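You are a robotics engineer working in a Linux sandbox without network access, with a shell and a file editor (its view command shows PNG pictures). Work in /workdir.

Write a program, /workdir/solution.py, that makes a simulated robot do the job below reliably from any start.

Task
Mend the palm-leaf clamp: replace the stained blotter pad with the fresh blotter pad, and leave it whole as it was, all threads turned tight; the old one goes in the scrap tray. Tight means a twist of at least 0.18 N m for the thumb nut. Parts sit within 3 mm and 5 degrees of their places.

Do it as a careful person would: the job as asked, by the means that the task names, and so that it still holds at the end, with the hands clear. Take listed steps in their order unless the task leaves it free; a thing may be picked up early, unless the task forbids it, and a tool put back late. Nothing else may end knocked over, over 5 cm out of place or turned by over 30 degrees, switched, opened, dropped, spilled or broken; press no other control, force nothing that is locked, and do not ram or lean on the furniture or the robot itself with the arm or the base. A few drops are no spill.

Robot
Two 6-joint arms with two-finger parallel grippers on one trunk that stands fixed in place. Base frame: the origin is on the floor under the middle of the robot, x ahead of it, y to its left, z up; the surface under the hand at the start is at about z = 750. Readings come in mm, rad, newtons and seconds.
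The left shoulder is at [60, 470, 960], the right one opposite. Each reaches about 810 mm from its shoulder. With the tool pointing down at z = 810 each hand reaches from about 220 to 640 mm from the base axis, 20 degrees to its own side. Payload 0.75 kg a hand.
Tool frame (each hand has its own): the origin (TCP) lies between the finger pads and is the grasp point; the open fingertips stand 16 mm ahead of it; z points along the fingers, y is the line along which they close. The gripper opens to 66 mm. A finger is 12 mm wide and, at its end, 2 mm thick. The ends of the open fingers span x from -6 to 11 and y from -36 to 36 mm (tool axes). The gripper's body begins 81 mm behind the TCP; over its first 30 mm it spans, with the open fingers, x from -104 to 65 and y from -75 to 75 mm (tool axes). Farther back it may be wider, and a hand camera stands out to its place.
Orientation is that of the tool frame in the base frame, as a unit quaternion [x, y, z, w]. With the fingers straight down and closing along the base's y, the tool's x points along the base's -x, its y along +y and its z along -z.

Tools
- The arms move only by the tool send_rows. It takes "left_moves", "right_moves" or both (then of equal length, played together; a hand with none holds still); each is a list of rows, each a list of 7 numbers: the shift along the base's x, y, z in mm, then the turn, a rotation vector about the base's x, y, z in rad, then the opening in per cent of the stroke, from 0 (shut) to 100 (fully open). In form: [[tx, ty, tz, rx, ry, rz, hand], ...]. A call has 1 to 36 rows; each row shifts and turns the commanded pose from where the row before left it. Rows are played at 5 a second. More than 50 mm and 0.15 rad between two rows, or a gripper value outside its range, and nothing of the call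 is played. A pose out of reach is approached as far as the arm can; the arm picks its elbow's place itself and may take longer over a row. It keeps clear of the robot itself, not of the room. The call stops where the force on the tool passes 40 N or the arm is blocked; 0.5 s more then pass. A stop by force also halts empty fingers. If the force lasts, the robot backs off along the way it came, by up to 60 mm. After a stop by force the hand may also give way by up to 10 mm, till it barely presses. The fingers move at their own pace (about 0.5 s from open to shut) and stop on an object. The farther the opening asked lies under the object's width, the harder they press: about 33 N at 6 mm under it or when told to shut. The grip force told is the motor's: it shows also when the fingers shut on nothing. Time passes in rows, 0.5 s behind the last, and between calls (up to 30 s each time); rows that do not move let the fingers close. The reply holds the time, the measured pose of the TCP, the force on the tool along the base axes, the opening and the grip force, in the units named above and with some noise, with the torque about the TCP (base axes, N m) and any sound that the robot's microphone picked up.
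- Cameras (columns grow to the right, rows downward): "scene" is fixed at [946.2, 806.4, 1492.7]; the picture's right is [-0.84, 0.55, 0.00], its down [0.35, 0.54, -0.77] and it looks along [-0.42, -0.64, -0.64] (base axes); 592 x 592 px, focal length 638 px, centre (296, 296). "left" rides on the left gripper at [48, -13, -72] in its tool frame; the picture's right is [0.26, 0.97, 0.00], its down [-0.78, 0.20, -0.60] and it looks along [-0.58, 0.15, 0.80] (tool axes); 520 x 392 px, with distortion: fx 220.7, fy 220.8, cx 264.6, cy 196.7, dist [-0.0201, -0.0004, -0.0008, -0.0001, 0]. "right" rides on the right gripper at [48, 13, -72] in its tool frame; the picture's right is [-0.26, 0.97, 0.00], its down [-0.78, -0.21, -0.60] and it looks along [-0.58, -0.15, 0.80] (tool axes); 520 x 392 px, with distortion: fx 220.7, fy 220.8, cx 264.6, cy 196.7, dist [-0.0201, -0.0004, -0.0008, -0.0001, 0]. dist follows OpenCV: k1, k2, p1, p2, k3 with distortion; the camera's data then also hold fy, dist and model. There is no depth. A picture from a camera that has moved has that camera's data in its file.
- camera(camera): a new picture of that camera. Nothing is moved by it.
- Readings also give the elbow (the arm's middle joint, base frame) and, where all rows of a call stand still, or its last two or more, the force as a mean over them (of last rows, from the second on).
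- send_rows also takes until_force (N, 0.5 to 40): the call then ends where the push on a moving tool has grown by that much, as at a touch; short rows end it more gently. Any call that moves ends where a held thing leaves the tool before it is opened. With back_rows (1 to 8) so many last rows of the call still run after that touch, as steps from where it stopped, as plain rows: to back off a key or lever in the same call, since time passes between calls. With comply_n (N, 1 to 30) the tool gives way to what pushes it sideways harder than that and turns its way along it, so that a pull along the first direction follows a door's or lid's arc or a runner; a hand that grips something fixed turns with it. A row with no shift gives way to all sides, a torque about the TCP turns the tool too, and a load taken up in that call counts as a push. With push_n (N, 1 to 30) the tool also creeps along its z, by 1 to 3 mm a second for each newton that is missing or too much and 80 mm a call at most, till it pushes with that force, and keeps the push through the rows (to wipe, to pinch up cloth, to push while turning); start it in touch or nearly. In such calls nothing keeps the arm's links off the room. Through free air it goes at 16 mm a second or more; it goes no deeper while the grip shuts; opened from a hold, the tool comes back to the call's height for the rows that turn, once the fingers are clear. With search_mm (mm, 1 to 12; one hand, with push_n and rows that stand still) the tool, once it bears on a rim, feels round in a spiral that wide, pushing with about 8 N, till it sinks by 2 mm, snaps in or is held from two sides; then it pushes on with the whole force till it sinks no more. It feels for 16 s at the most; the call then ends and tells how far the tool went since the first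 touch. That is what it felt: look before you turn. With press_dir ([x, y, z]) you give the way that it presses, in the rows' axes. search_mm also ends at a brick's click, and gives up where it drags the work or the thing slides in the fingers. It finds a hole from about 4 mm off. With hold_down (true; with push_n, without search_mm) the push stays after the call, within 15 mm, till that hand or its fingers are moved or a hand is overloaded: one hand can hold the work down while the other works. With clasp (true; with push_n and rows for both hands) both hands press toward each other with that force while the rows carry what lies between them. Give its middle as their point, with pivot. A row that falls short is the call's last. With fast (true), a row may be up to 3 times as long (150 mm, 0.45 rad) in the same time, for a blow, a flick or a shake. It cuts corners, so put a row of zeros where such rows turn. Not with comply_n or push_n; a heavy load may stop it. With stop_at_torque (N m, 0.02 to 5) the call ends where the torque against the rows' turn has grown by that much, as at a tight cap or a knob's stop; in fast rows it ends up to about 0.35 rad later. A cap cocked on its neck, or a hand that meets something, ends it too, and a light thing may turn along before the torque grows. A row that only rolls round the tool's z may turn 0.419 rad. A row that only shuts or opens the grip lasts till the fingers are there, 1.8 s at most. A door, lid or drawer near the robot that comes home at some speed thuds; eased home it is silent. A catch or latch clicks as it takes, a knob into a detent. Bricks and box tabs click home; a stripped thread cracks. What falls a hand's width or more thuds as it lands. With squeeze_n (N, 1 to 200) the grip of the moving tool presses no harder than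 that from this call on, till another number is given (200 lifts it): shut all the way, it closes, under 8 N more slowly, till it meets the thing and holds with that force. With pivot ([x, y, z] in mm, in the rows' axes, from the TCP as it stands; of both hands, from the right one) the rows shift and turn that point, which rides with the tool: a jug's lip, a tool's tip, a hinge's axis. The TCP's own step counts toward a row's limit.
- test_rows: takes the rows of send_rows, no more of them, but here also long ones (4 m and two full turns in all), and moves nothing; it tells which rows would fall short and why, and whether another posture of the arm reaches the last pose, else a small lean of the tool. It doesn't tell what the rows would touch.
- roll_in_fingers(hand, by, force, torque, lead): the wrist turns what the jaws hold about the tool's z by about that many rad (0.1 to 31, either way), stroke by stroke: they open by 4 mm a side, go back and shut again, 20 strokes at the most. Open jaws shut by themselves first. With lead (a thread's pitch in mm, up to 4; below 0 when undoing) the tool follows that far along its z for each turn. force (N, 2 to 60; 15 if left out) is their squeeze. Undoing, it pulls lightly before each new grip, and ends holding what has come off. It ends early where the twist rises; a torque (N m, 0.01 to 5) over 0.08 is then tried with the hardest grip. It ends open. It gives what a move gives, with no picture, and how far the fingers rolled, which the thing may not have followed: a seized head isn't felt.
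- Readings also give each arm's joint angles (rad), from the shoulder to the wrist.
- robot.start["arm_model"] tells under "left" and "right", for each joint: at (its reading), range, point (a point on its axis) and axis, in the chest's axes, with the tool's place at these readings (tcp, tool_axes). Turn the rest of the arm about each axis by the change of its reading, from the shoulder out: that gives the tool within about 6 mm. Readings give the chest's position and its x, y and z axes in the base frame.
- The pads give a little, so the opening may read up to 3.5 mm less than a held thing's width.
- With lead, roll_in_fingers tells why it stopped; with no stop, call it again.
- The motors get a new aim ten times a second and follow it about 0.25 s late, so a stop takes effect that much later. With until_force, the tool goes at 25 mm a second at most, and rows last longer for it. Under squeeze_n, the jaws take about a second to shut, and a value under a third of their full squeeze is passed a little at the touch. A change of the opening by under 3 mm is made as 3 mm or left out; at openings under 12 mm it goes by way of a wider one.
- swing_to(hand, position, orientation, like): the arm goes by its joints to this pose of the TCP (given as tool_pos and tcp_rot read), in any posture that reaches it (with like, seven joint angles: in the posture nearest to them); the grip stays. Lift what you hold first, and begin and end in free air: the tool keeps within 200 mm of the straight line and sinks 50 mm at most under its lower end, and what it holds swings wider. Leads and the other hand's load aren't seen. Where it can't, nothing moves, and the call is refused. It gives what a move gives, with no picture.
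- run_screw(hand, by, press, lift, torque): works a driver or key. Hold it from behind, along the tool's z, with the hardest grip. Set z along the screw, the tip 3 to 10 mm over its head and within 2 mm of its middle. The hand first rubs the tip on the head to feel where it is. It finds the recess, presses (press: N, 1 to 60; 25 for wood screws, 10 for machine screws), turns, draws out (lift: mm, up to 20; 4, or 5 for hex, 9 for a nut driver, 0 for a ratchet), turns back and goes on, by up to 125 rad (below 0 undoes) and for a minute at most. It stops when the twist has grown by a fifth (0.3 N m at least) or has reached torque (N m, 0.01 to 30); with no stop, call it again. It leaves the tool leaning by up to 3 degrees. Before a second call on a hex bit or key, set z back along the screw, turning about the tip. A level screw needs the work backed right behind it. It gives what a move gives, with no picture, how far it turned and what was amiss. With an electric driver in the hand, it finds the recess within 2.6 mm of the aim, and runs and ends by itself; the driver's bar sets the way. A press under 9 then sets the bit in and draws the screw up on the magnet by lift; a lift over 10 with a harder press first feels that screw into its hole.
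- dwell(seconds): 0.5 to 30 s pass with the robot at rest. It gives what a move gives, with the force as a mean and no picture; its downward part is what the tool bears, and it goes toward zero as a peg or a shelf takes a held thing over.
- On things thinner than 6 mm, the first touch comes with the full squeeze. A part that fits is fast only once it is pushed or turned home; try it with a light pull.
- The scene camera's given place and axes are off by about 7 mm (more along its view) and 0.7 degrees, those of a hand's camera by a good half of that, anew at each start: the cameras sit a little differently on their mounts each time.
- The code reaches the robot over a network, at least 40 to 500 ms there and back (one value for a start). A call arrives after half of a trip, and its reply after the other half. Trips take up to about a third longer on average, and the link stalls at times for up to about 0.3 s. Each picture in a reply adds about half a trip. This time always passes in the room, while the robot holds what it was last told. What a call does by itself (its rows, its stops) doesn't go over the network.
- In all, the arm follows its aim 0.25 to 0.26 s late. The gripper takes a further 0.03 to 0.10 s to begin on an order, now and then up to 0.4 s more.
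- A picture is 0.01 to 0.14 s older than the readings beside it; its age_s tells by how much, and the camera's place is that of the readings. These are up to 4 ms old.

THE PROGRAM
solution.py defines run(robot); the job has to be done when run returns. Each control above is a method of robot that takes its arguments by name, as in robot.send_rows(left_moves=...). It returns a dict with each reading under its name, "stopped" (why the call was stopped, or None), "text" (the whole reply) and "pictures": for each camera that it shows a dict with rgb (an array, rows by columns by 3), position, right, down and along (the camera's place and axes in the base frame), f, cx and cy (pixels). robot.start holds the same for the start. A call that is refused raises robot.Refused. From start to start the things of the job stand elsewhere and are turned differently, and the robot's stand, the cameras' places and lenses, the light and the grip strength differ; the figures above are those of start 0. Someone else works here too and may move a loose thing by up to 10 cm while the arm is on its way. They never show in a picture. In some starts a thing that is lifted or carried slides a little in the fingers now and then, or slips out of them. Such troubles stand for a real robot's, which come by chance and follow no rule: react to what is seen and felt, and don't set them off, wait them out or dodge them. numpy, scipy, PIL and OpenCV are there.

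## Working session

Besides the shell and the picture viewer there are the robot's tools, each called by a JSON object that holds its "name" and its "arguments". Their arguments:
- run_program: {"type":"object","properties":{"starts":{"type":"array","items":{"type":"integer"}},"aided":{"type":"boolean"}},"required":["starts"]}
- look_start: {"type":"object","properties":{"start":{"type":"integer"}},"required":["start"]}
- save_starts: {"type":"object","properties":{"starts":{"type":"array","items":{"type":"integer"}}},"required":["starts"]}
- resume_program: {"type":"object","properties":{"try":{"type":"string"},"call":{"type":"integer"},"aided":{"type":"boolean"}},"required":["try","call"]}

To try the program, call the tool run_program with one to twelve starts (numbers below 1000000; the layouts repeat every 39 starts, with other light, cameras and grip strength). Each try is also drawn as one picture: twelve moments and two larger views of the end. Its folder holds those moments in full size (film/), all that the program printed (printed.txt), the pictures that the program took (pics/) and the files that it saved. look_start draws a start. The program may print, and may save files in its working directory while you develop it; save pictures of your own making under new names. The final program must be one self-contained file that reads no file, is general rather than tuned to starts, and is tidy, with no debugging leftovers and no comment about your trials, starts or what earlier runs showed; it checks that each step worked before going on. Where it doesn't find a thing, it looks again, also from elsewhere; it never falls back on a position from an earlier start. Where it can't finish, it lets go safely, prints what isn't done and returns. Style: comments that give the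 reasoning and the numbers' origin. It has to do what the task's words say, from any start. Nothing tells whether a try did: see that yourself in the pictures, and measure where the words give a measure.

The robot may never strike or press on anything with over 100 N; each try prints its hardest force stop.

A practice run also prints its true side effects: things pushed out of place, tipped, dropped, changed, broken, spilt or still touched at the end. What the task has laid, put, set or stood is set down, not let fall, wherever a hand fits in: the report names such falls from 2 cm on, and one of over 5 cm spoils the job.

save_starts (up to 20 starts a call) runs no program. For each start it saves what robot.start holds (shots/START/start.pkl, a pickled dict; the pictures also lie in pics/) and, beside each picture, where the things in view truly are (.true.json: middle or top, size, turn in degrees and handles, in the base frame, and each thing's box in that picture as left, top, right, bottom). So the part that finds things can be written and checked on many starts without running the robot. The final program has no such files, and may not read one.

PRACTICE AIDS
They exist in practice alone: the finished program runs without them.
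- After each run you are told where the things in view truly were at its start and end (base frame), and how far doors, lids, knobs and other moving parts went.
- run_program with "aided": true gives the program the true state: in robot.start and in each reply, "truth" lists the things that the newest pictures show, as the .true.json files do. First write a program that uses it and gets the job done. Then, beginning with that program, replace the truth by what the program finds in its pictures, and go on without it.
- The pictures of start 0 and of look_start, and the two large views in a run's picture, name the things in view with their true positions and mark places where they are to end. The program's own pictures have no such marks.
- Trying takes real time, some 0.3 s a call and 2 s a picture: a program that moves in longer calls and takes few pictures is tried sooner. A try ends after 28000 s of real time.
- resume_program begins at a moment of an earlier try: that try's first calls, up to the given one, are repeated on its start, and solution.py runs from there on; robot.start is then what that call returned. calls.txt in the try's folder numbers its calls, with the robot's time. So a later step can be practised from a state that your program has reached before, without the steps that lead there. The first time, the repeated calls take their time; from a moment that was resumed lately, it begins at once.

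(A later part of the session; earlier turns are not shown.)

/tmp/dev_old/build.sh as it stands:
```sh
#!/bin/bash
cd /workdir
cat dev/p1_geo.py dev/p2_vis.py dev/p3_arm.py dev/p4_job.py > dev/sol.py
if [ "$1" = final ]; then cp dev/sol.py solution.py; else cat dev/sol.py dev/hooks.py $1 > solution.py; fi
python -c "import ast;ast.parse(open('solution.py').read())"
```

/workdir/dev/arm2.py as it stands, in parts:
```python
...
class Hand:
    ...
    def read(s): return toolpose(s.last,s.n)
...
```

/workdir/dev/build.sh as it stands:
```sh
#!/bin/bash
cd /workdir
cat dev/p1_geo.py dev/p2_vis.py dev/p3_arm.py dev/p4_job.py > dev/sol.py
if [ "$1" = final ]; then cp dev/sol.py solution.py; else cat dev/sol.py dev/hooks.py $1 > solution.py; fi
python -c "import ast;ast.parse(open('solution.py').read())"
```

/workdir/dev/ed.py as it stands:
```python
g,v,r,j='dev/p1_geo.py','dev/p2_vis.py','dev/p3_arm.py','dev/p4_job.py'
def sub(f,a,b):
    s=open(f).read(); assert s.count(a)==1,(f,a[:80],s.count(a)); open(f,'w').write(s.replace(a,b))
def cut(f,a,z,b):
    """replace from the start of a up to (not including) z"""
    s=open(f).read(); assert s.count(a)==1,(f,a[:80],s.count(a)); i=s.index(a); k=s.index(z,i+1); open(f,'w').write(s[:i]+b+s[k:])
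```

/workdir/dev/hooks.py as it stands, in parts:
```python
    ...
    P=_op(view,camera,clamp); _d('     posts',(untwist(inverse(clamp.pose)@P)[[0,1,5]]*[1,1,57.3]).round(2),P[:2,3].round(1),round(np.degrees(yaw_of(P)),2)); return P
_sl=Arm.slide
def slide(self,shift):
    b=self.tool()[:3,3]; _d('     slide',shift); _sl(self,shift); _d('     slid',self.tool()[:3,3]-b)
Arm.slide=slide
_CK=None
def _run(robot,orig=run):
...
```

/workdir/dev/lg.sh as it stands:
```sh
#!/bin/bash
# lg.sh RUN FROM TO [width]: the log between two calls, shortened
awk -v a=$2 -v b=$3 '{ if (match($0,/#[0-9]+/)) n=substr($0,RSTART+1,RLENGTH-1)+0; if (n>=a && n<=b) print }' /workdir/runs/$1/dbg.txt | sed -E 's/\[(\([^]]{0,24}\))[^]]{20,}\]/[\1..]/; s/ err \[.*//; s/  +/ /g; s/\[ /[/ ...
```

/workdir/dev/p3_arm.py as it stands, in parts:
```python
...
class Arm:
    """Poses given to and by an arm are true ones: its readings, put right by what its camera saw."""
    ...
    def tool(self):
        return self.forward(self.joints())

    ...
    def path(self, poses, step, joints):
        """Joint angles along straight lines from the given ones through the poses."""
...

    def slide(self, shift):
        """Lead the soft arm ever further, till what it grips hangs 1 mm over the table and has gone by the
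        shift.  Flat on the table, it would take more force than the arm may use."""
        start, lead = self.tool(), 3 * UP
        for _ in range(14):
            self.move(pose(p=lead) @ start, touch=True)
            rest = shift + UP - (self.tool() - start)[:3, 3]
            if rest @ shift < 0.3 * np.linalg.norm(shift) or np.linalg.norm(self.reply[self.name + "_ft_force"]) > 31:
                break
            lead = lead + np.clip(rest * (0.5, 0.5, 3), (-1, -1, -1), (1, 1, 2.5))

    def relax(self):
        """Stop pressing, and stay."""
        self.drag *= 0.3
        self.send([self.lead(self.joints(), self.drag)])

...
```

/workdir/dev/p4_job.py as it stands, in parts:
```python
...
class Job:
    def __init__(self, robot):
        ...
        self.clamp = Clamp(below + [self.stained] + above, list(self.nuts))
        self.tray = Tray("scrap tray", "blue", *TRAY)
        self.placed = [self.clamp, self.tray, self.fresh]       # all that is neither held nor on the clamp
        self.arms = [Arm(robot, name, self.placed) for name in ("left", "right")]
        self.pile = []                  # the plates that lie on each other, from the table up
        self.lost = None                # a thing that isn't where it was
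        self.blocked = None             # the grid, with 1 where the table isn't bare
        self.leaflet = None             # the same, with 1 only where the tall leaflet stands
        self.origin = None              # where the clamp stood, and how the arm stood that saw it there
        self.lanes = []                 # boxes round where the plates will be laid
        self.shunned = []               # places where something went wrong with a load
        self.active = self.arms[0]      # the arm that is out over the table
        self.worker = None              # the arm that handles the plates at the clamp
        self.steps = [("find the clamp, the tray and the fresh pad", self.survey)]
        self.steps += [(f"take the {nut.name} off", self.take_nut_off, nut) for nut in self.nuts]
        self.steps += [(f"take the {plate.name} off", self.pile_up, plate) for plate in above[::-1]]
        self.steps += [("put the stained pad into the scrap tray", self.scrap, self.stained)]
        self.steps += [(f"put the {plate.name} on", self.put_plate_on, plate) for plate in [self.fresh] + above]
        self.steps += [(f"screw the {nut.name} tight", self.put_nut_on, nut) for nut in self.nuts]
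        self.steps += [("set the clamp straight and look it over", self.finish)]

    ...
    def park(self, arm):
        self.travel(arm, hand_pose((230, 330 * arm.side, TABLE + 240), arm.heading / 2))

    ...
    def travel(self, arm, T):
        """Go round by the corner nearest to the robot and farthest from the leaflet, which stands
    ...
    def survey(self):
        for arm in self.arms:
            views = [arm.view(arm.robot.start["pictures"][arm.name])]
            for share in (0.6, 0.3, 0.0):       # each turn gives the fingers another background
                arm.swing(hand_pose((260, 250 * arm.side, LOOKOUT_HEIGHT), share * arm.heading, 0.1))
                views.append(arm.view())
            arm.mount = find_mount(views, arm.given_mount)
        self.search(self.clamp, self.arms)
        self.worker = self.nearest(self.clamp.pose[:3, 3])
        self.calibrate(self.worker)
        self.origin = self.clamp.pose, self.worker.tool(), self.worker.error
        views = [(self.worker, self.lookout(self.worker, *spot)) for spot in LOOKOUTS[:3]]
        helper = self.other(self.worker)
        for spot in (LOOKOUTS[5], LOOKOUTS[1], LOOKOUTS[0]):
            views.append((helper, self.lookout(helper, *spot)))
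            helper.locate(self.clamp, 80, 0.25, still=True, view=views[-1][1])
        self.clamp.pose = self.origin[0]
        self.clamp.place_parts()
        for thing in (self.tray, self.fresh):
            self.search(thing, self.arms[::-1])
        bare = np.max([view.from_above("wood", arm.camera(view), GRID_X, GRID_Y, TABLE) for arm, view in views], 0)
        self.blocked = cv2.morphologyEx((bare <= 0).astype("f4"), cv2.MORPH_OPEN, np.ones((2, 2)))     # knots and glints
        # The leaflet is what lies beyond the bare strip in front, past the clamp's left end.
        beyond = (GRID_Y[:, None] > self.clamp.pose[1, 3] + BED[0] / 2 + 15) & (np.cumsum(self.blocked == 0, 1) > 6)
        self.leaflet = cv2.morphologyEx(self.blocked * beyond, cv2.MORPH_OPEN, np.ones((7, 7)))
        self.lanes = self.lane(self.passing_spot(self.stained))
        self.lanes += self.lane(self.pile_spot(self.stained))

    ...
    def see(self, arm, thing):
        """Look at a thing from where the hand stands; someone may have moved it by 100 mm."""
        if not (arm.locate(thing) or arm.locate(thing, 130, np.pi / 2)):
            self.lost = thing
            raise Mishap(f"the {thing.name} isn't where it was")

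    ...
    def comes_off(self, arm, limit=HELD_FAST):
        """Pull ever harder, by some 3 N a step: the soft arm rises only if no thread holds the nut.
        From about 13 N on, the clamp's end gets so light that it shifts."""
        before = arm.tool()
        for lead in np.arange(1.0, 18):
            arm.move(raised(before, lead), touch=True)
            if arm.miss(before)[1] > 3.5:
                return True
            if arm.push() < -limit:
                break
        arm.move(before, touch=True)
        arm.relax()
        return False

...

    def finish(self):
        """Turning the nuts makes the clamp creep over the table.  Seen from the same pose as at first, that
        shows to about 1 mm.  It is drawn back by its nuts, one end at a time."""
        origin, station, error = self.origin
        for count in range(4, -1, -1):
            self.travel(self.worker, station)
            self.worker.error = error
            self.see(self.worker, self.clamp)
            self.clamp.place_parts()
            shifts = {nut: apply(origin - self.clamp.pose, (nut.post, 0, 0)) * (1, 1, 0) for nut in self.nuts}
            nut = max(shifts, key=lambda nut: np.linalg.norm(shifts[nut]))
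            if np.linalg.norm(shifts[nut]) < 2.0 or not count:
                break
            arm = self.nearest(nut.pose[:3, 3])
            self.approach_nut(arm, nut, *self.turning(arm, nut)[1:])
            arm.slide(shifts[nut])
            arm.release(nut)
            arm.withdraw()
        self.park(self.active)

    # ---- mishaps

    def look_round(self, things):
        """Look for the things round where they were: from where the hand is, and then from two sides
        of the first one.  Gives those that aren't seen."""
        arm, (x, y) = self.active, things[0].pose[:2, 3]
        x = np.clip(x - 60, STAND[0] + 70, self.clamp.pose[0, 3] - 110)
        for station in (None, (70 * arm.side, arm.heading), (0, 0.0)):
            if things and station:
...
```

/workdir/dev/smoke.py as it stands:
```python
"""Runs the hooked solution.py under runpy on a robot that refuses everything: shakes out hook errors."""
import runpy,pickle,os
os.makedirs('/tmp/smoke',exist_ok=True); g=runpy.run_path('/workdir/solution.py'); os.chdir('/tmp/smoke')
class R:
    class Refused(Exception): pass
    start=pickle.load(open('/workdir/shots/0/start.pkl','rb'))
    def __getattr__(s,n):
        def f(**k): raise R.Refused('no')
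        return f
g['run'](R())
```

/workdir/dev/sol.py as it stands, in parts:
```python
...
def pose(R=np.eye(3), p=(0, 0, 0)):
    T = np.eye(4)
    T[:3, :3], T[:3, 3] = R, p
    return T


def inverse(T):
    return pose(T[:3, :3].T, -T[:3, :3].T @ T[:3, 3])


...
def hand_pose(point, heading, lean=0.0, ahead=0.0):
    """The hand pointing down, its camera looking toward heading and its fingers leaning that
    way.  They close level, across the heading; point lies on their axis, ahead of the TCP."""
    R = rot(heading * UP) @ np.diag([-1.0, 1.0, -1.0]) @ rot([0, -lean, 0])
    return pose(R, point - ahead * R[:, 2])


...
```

{"name": "resume_program", "arguments": {"try": "030_start76", "call": 818, "aided": true}}

```text
start 76: the program ran to its end; ended at 1580 s after 90 calls; force stops 0; side effects: none; picture: runs/034_start76/film.png
truly, at the start (base frame, mm): blotter pad middle [510.0, 115.0, 770.0], turned -90.0 degrees; dark leaf bundle middle [510.0, 115.0, 781.0], turned -90.0 degrees; fresh blotter pad middle [638.0, -149.0, 755.0], turned -89.0 degrees; pale leaf bundle middle [510.0, 115.0, 804.0], turned -90.0 degrees; blotter pad middle [510.0, 115.0, 816.0], turned -90.0 degrees; clamp board middle [510.0, 115.0, 829.0], turned -90.0 degrees; thumb nut middle [510.0, 180.0, 845.0], turned -90.0 degrees; thumb nut middle [510.0, 50.0, 845.0], turned -90.0 degrees; stained blotter pad middle [510.0, 115.0, 793.0], turned -90.0 degrees; scrap top [480.0, -225.0, 754.0], turned -90.0 degrees; scrap tray middle [480.0, -225.0, 761.0], turned -90.0 degrees; clamp bed middle [510.0, 115.0, 797.0], turned -90.0 degrees
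truly, at the end (base frame, mm): blotter pad middle [504.0, 118.0, 770.0], turned -92.0 degrees; dark leaf bundle middle [504.0, 118.0, 781.0], turned -92.0 degrees; fresh blotter pad middle [504.0, 119.0, 793.0], turned -92.0 degrees; pale leaf bundle middle [506.0, 118.0, 804.0], turned -92.0 degrees; blotter pad middle [505.0, 119.0, 816.0], turned -92.0 degrees; clamp board middle [505.0, 119.0, 829.0], turned -92.0 degrees; thumb nut middle [507.0, 183.0, 845.0], turned 178.0 degrees; thumb nut middle [503.0, 53.0, 845.0], turned 116.0 degrees; stained blotter pad middle [479.0, -227.0, 759.0], turned -90.0 degrees; scrap top [480.0, -225.0, 754.0], turned -90.0 degrees; scrap tray middle [480.0, -225.0, 761.0], turned -90.0 degrees; leaflet middle [531.0, 513.0, 883.0], turned -94.0 degrees; clamp bed middle [505.0, 118.0, 797.0], turned -92.0 degrees
END 1580.2
```

```bash
cd /workdir; dev/lg.sh 034_start76 818 990 130 | grep -a -E 'move\*|slid|see l clamp|!!!' | head -70
```

```text
 #820 see l clamp [(1.0, 0)] OK [514.5 116.7 750. ] 88.5 true [506.0, 118.0, 797.0] -91.0 0
 slide [5.59 -3.39 -0. ]
 #828 move* l [512. 50. 864.] miss [-0.2 0.1 -3. ] [0.1 0. 0.1] F [10.8, -11.0, -5.9] r 583
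 #829 move* l [513. 49. 867.] miss [-0.8 0.7 -5.3] [0.4 0.4 0.2] F [-10.7, 13.9, -4.7] r 584
 #830 move* l [514. 48. 869.] miss [-1.7 1.6 -7.6] [0.4 0.9 0.2] F [-13.8, 15.6, -10.5] r 586
 #831 move* l [515. 47. 871.] miss [-4.1 2.4 -9.8] [0.7 1.3 0. ] F [-15.5, 17.6, -14.2] r 588
 #832 move* l [516. 46. 873.] miss [-5. 3.3 -11.7] [1.1 1.4 0.1] F [-19.5, 22.0, -7.4] r 590
 #833 move* l [517. 45. 875.] miss [-5.8 4.1 -13.5] [1.3 1.6 0.3] F [-19.3, 21.7, -8.1] r 591
 #834 move* l [518. 44. 877.] miss [-6.3 4.9 -14.7] [1.5 1.8 0.3] F [-21.7, 23.4, -8.6] r 593
 slid [-0.32 -1.09 0.91]
 #840 see l clamp [(1.0, 0)] OK [513.5 116.5 750. ] 88.0 true [505.0, 118.0, 797.0] -92.0 0
 slide [7.12 -3.19 -0. ]
 #848 move* l [511. 50. 865.] miss [0.1 -0.1 -3.1] [-0. -0. -0.] F [6.1, -5.0, -8.1] r 582
 #849 move* l [512. 49. 867.] miss [-0.8 0.8 -5.3] [0.1 0. -0. ] F [-9.8, 13.7, -7.0] r 584
 #850 move* l [513. 48. 870.] miss [-1.7 1.7 -7.9] [0.4 0.3 0.1] F [-12.2, 13.8, -9.0] r 586
 #851 move* l [514. 47. 872.] miss [-2.6 2.4 -10.3] [0.7 0.7 0.2] F [-15.1, 17.4, -8.7] r 587
 #852 move* l [515. 46. 875.] miss [-3.5 3.2 -12.8] [0.9 1. 0.2] F [-17.1, 19.9, -9.0] r 589
 #853 move* l [516. 45. 877.] miss [-4.3 3.9 -15.2] [1.1 1.3 0.3] F [-17.9, 21.1, -10.9] r 591
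 #854 move* l [517. 44. 879.] miss [-5.1 4.7 -17.5] [1.4 1.7 0.3] F [-20.4, 22.1, -11.6] r 593
 slid [0.91 -1.25 0.23]
 #860 see l clamp [(1.0, 0)] OK [513.5 116.6 750. ] 88.0 true [505.0, 118.0, 797.0] -92.0 0
 slide [7.11 -3.25 -0. ]
 #874 move* l [511. 50. 865.] miss [-0. 0.1 -3.1] [-0. -0. 0.] F [1.6, -1.4, -6.3] r 583
 #875 move* l [512. 49. 867.] miss [-0.9 0.9 -5.4] [0.2 0.3 0.1] F [-8.4, 10.7, -3.9] r 585
 #876 move* l [513. 48. 870.] miss [-1.8 1.8 -7.8] [0.3 0.5 0.2] F [-12.5, 15.2, -6.9] r 587
 #877 move* l [514. 47. 872.] miss [-2.7 2.5 -10.3] [0.6 0.8 0.4] F [-16.3, 18.7, -7.4] r 589
 #878 move* l [515. 46. 875.] miss [-3.5 3.6 -12.7] [0.8 1.2 0.3] F [-17.8, 20.5, -8.6] r 591
 #879 move* l [516. 45. 877.] miss [-4.4 4.4 -15.3] [1. 1.4 0.4] F [-18.4, 21.2, -10.5] r 592
 #880 move* l [517. 44. 880.] miss [-5.2 5.2 -17.7] [1.2 1.8 0.5] F [-19.9, 23.5, -12.2] r 594
 slid [0.82 -0.75 0.18]
 #886 see l clamp [(0.97, 0)] OK [513.2 116.8 750. ] 88.0 true [505.0, 118.0, 797.0] -92.0 0
 slide [7.38 -3.47 -0. ]
 #896 move* l [511. 50. 863.] miss [0. -0.1 -3. ] [0. 0. -0.] F [-2.0, 2.2, -8.9] r 583
 #897 move* l [512. 49. 866.] miss [-0.8 0.7 -5.3] [0.2 0.5 0.1] F [-13.4, 16.3, -4.8] r 585
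 #898 move* l [513. 48. 868.] miss [-1.7 1.5 -7.6] [0.5 0.7 0.2] F [-14.3, 18.5, -7.8] r 587
 #899 move* l [514. 47. 871.] miss [-2.7 2.4 -9.9] [0.7 1. 0.4] F [-15.2, 18.1, -7.9] r 588
 #900 move* l [515. 46. 873.] miss [-3.5 3.1 -12.1] [1. 1.2 0.4] F [-16.4, 19.3, -9.5] r 590
 #901 move* l [516. 45. 875.] miss [-4.2 3.9 -13.8] [1.3 1.6 0.5] F [-19.3, 22.8, -15.0] r 592
 slid [0.81 -1.15 0.42]
 #907 see l clamp [(1.0, 0)] OK [513.5 116.7 750. ] 88.0 true [505.0, 118.0, 797.0] -92.0 0
```

```bash
cd /workdir
cat > /tmp/e3.py <<'E'
import sys; sys.path.insert(0,'dev')
from ed import *
cut(r,'''    def slide(self, shift):''','''    def relax(self):''','')
cut(j,'''    def finish(self):''','''    # ---- mishaps''','''    def finish(self):
        self.travel(self.worker, hand_pose(self.clamp.pose[:3, 3] + (-60, 30 * self.worker.side, 210), 0.0))
        self.see(self.worker, self.clamp)
        self.park(self.worker)

''')
sub(j,'"set the clamp straight and look it over"','"look the clamp over"')
sub(j,'''        self.origin = None              # where the clamp stood, and how the arm stood that saw it there
''','')
sub(j,'''        self.origin = self.clamp.pose, self.worker.tool(), self.worker.error
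''','''        measured = self.clamp.pose
''')
sub(j,"self.clamp.pose = self.origin[0]","self.clamp.pose = measured")
sub(j,"        From about 13 N on, the clamp's end gets so light that it shifts.","        From about 13 N on, the clamp would shift on the table.")
s=open('dev/hooks.py').read(); i=s.index('_sl=Arm.slide'); k=s.index('_CK=None'); open('dev/hooks.py','w').write(s[:i]+s[k:])
E
python /tmp/e3.py; dev/build.sh; python dev/smoke.py 2>&1 | tail -3; cat dev/chaos.py; timeout 500 python dev/mock.py 5 2>&1 | tail -5
```

```text
#0 On the way out: no.
#0 On the way out: no.
END None

# ======== practice only: open the fingers in mid-carry, to see how things land and whether they are got back
_C=dict(trig=None,done=set(),rng=None,stop_after='put the stained pad into the scrap tray')
def _truth(rob,tag):
    for cam in ('scene',):
        t=rob.camera(camera=cam).get('truth') or []
    _d('   '+tag,[(x['name'],x['centre'],x['yaw'],x['tilt']) for x in t if 'centre' in x and 'book' not in x['name'] and x['name'] not in('leaflet','dark leaf bundle','scrap tray')])
_lift=Job.lift
def lift(self,arm,thing):
    if _C['rng'] is None: _C['rng']=np.random.default_rng(int(abs(self.arms[0].home[0,3])*1000)+_SEED)
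    on=thing in self.clamp.plates or thing in self.clamp.nuts
    _C['trig']=None; _lift(self,arm,thing)
    if on and thing.name not in _C['done'] and _C['rng'].random()<_P[isinstance(thing,Nut)]:
        _C['trig']=_C['rng'].uniform(0,75); _C['done'].add(thing.name); _C['thing']=thing
Job.lift=lift
_SEED=0; _P=(1,1)
_ga=_Rob.__getattr__
def _ga2(s,n):
    f=_ga(s,n)
    if n!='send_rows': return f
    def g(**k):
        if _C['trig'] is None: return f(**k)
        key=[x for x in k if x.endswith('_moves')][0]; rows=k[key]
        for i,r in enumerate(rows):
            d=np.hypot(*r[:2])
            if d>_C['trig'] and d>5:
                a=_C['trig']/d; _C['trig']=None
                new=rows[:i]+[[a*x for x in r[:6]]+[r[6]]]+[[.7*x for x in r[:6]]+[min(100,r[6]+45)],[0]*6+[min(100,r[6]+45)]]
                rep=dict(f(**{key:new})); rep['stopped']='CHAOS '+_C['thing'].name; _truth(s,'FELL '+_C['thing'].name); return rep
            _C['trig']-=d
        return f(**k)
    return g
_Rob.__getattr__=_ga2
_att2=Job.attempt
def attempt(self,step,*things):
    name=self.steps[0][0]
    try: _att2(self,step,*things)
    except Failure as f:
        print('STEP FAILED',name,f); _truth(self.robot,'LEFT')
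        if self.active.held or self.blocked is None: raise
        self.lost=None
        for t in self.placed: t.askew=False
        if things and things[0] in self.clamp.plates+self.clamp.nuts: raise
    if name==_C['stop_after']: del self.steps[1:]
Job.attempt=attempt
Trying again: the right nut isn't where it was.
Trying again: the right nut isn't where it was.
Trying again: the right nut isn't where it was.
Giving up: 6 tries weren't enough.  Not done: screw the right nut tight; look the clamp over.
784 1558 932 {'left nut': np.float64(-0.28289540452892387), 'right nut': np.float64(4.734690086828049)} {'clamp': array([410.,  65., 750.]), 'fresh pad': array([409.8,  65.5, 788. ]), 'scrap tray': array([ 380., -275.,  750.]), 'stained pad': array([ 379.4, -275.4,  754. ]), 'pale bundle': array([409.9,  65.4, 798. ]), 'top pad': array([409.9,  65.4, 811. ]), 'board': array([410. ,  65.3, 821. ]), 'left nut': array([408.6, 129.6, 837. ]), 'right nut': array([408.6,  -0.5, 841.7])}
```

```bash
cd /workdir; cat dev/mock.py | cut -c1-220; timeout 500 python dev/mock.py 5 2>&1 | head -12 | cut -c1-200
```

```text
"""Crude kinematic mock (no vision) that shakes out plain errors in the job logic.  mock.py START [slip-call ...]"""
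import sys,pickle,json,glob,types; sys.path.insert(0,'/workdir/dev')
import sol
from sol import *
np.set_printoptions(precision=1,suppress=True,linewidth=200)
class Refused(Exception): pass
class Rob:
    Refused=Refused
    def __init__(s,n,slips=(),verbose=False):
        s.start=pickle.load(open(f'/workdir/shots/{n}/start.pkl','rb')); s.r=dict(s.start); s.n=0; s.t=0; s.slips=list(slips); s.carry=0; s.v=verbose
        tr={t['name']:t for t in json.load(open(glob.glob(f'/workdir/shots/{n}/pics/*scene*.true.json')[0]))['things']}
        for f in glob.glob(f'/workdir/shots/{n}/pics/*.true.json'):
            tr.update({t['name']:t for t in json.load(open(f))['things']})
        P=lambda k:flat(*tr[k]['centre'][:2],TABLE,np.radians(tr[k]['yaw'])%np.pi)
        C=P('clamp bed'); s.W={'clamp':C,'fresh pad':P('fresh blotter pad'),'scrap tray':P('scrap tray')}
        for k,z in(('stained pad',38),('pale bundle',48),('top pad',61),('board',71)): s.W[k]=raised(C,z)
        s.W['left nut']=C@pose(p=(65,0,87)); s.W['right nut']=C@pose(p=(-65,0,87))
        s.H={'stained pad':10,'fresh pad':10,'top pad':10,'pale bundle':13,'board':16,'left nut':16,'right nut':16}
        s.turns={'left nut':0.,'right nut':0.}; s.A={k:Arm(s,k,[]) for k in('left','right')}; s.cmd={k:a.home for k,a in s.A.items()}; s.q={k:a.zero for k,a in s.A.items()}; s.held={'left':None,'right':None}
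    def fall(s,k):
        P=s.W[k]; z=TABLE
        for o,Q in s.W.items():
            d=np.abs(apply(inverse(Q),P[:3,3]))
            if o==k or Q[2,3]>P[2,3]+2: continue
            if o=='scrap tray' and d[0]<145 and d[1]<50: z=max(z,TABLE+4)
            elif o=='clamp' and d[0]<145 and d[1]<35: z=max(z,TABLE+38)
            elif o in s.H and 'nut' not in o and d[0]<125 and d[1]<35: z=max(z,Q[2,3]+s.H[o])
        if 'nut' in k and k in s.turns: return
        s.W[k]=flat(*P[:2,3],z,yaw_of(P))
    def goto(s,h,T,op):
        a=s.A[h]; q=a.solve(T,s.q[h],605); lag=np.array([0,.018,.006,0,0,0]); old=a.forward(s.q[h]); q=q+lag; R=a.forward(q); Mz=0; F=0; stop=None
        if s.held[h]:
            k,H=s.held[h]
            if op>(20 if 'nut' in k else 48): s.held[h]=None; s.fall(k); s.v and k not in s.turns and print('  put',k,s.W[k][:3,3])
            elif k in s.turns:
                d=rotvec(R[:3,:3]@old[:3,:3].T)[2]; s.turns[k]+=d/2/np.pi; Mz=.05*(d<0)+max(0,-s.turns[k])*6.28*.155
                s.W[k][2,3]=837+np.clip(s.turns[k],0,5.5)
                if s.turns[k]>5.9 and abs(d)<.03 and (R@H)[2,3]>s.W[k][2,3]+3: del s.turns[k]; s.W[k]=R@H
                elif (R@H)[2,3]>s.W[k][2,3]+3: F=-14; R=R.copy(); R[2,3]=old[2,3]; q=a.solve(R,q,605)
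                else: s.held[h]=(k,inverse(R)@s.W[k])
            else:
                s.W[k]=R@H
                if 'nut' in k and s.W[k][2,3]<841.5 and R[2,3]<old[2,3] and any(np.linalg.norm(apply(s.W['clamp'],(x,0,90))-s.W[k][:3,3])<4 for x in(65,-65)): s.turns[k]=5.
                s.carry+=1
                if s.slips and s.carry==s.slips[0]: s.slips.pop(0); s.held[h]=None; s.fall(k); stop='the held thing left the tool'; print('  SLIP',k,s.W[k][:3,3])
        elif op<48:
            for k,hh in s.H.items():
                p=apply(inverse(s.W[k]),apply(R,(0,0,14)))
                if 0<p[2]<hh and abs(p[1])<6 and abs(p[0])<(8 if 'nut' in k else 120) and op<(20 if 'nut' in k else 48): s.held[h]=(k,inverse(R)@s.W[k])
        s.q[h]=q; s.cmd[h]=T; g=op if not s.held[h] else 26 if 'nut' in s.held[h][0] else 53 if s.held[h][0]=='board' else 49
        s.r=dict(s.r); s.r.update({h+'_tool_pos':R[:3,3],h+'_tcp_rot':Rotation.from_matrix(R[:3,:3]).as_quat(),h+'_joint angles':np.insert(q,2,0),h+'_finger_gap':g,h+'_ft_force':[0,0,F],h+'_moment':[0,0,Mz],'stopped':sto
        if stop: s.cmd[h]=R
        s.op=op; return stop
    def send_rows(s,**k):
        (h,rows),=[(n[:-6],v) for n,v in k.items() if n.endswith('_moves')]; s.n+=1; s.t+=.9+.2*len(rows)
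        assert 0<len(rows)<=36
        for r in rows:
            T=s.cmd[h]; turn=np.linalg.norm(r[3:6]); assert np.linalg.norm(r[:3])<=50 and (turn<=.15 or turn<=.419 and np.linalg.norm(np.cross(r[3:6],T[:3,2]))<.02 and np.linalg.norm(r[:3])<2),r
            if s.goto(h,pose(rot(r[3:6])@T[:3,:3],T[:3,3]+r[:3]),r[6]*.66): break
        return s.r
    def swing_to(s,hand,position,orientation,like):
        s.n+=1; s.t+=3; s.goto(hand,pose(Rotation.from_quat(orientation).as_matrix(),position),s.r[hand+'_finger_gap']-8*bool(s.held[hand])); return s.r
class V:
    def __init__(s,j): s.joints=j
    def from_above(s,c,cam,xs,ys,z):
        x,y=np.meshgrid(xs,ys); return np.where(x<165,-1.,1.)
def view(self,p=None): self.robot.n+=1; self.robot.t+=.5; return V(self.read_joints())
def locate(self,thing,radius=15.,turn=.12,still=False,view=None,around=None):
    view=view or self.view(); P=self.robot.W[thing.name]; around=thing.pose[:2,3] if around is None else around
    if np.abs(P[:2,3]-around).max()>radius or (not thing.askew and abs(P[2,3]-thing.rest)>5): return False
    thing.pose=P.copy(); return True
def check_hold(self):
    if not self.grips(self.held): raise Mishap('left the fingers')
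    self.hold=inverse(self.tool())@self.robot.W[self.held.name]; return True
Arm.view,Arm.locate,Arm.check_hold=view,locate,check_hold
sol.on_posts=lambda v,c,cl:cl.pose; sol.find_mount=lambda v,n:n
if __name__=='__main__':
    r=Rob(int(sys.argv[1]),map(int,sys.argv[2:]),True); run(r); print(r.n,round(r.t),r.carry,r.turns,{k:P[:3,3] for k,P in r.W.items()})
  put left nut [306.4 279.1 750. ]
  put right nut [305.5 159.7 750. ]
  put board [255.4 219.6 750. ]
  put top pad [255.6 219.5 766. ]
  put pale bundle [255.9 219.4 776. ]
  put stained pad [255.5 -50.3 750. ]
  put stained pad [ 379.4 -275.4  754. ]
  put fresh pad [255.3 -49.9 750. ]
  put fresh pad [409.8  65.5 788. ]
  put pale bundle [409.9  65.4 798. ]
  put top pad [409.9  65.4 811. ]
  put board [410.   65.3 821. ]
```

```bash
cd /workdir; python - <<'E'
s=open('dev/mock.py').read()
s=s.replace("else: s.held[h]=(k,inverse(R)@s.W[k])\n            else:","elif abs(d)>.03 or R[2,3]<old[2,3]-.3: s.held[h]=(k,inverse(R)@s.W[k])\n            else:")
open('dev/mock.py','w').write(s)
s=open('dev/chaos.py').read()
s=s.replace("_SEED=0; _P=(1,1)","_SEED=3; _P=(.7,.5)").replace("uniform(0,75)","uniform(10,90)")
open('dev/chaos.py','w').write(s)
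E
timeout 500 python dev/mock.py 5 2>&1 | tail -2 | cut -c1-200; dev/build.sh dev/chaos.py
```

```text
  put board [410.   65.3 821. ]
651 1250 817 {'left nut': np.float64(-0.28271453821847387), 'right nut': np.float64(-0.30193876322518615)} {'clamp': array([410.,  65., 750.]), 'fresh pad': array([409.8,  65.4, 788. ]), 'scrap tray':
```

```bash
cd /workdir && ls && wc -l dev/p*.py solution.py
```

```text
bak
bak10
bak9
dev
pics
runs
shots
solution.py
start0
v
   127 dev/p1_geo.py
   541 dev/p2_vis.py
   417 dev/p3_arm.py
   785 dev/p4_job.py
    13 dev/pics.py
     9 dev/plot.py
    17 dev/pp.py
    12 dev/pull.py
  2047 solution.py
  3968 total
```

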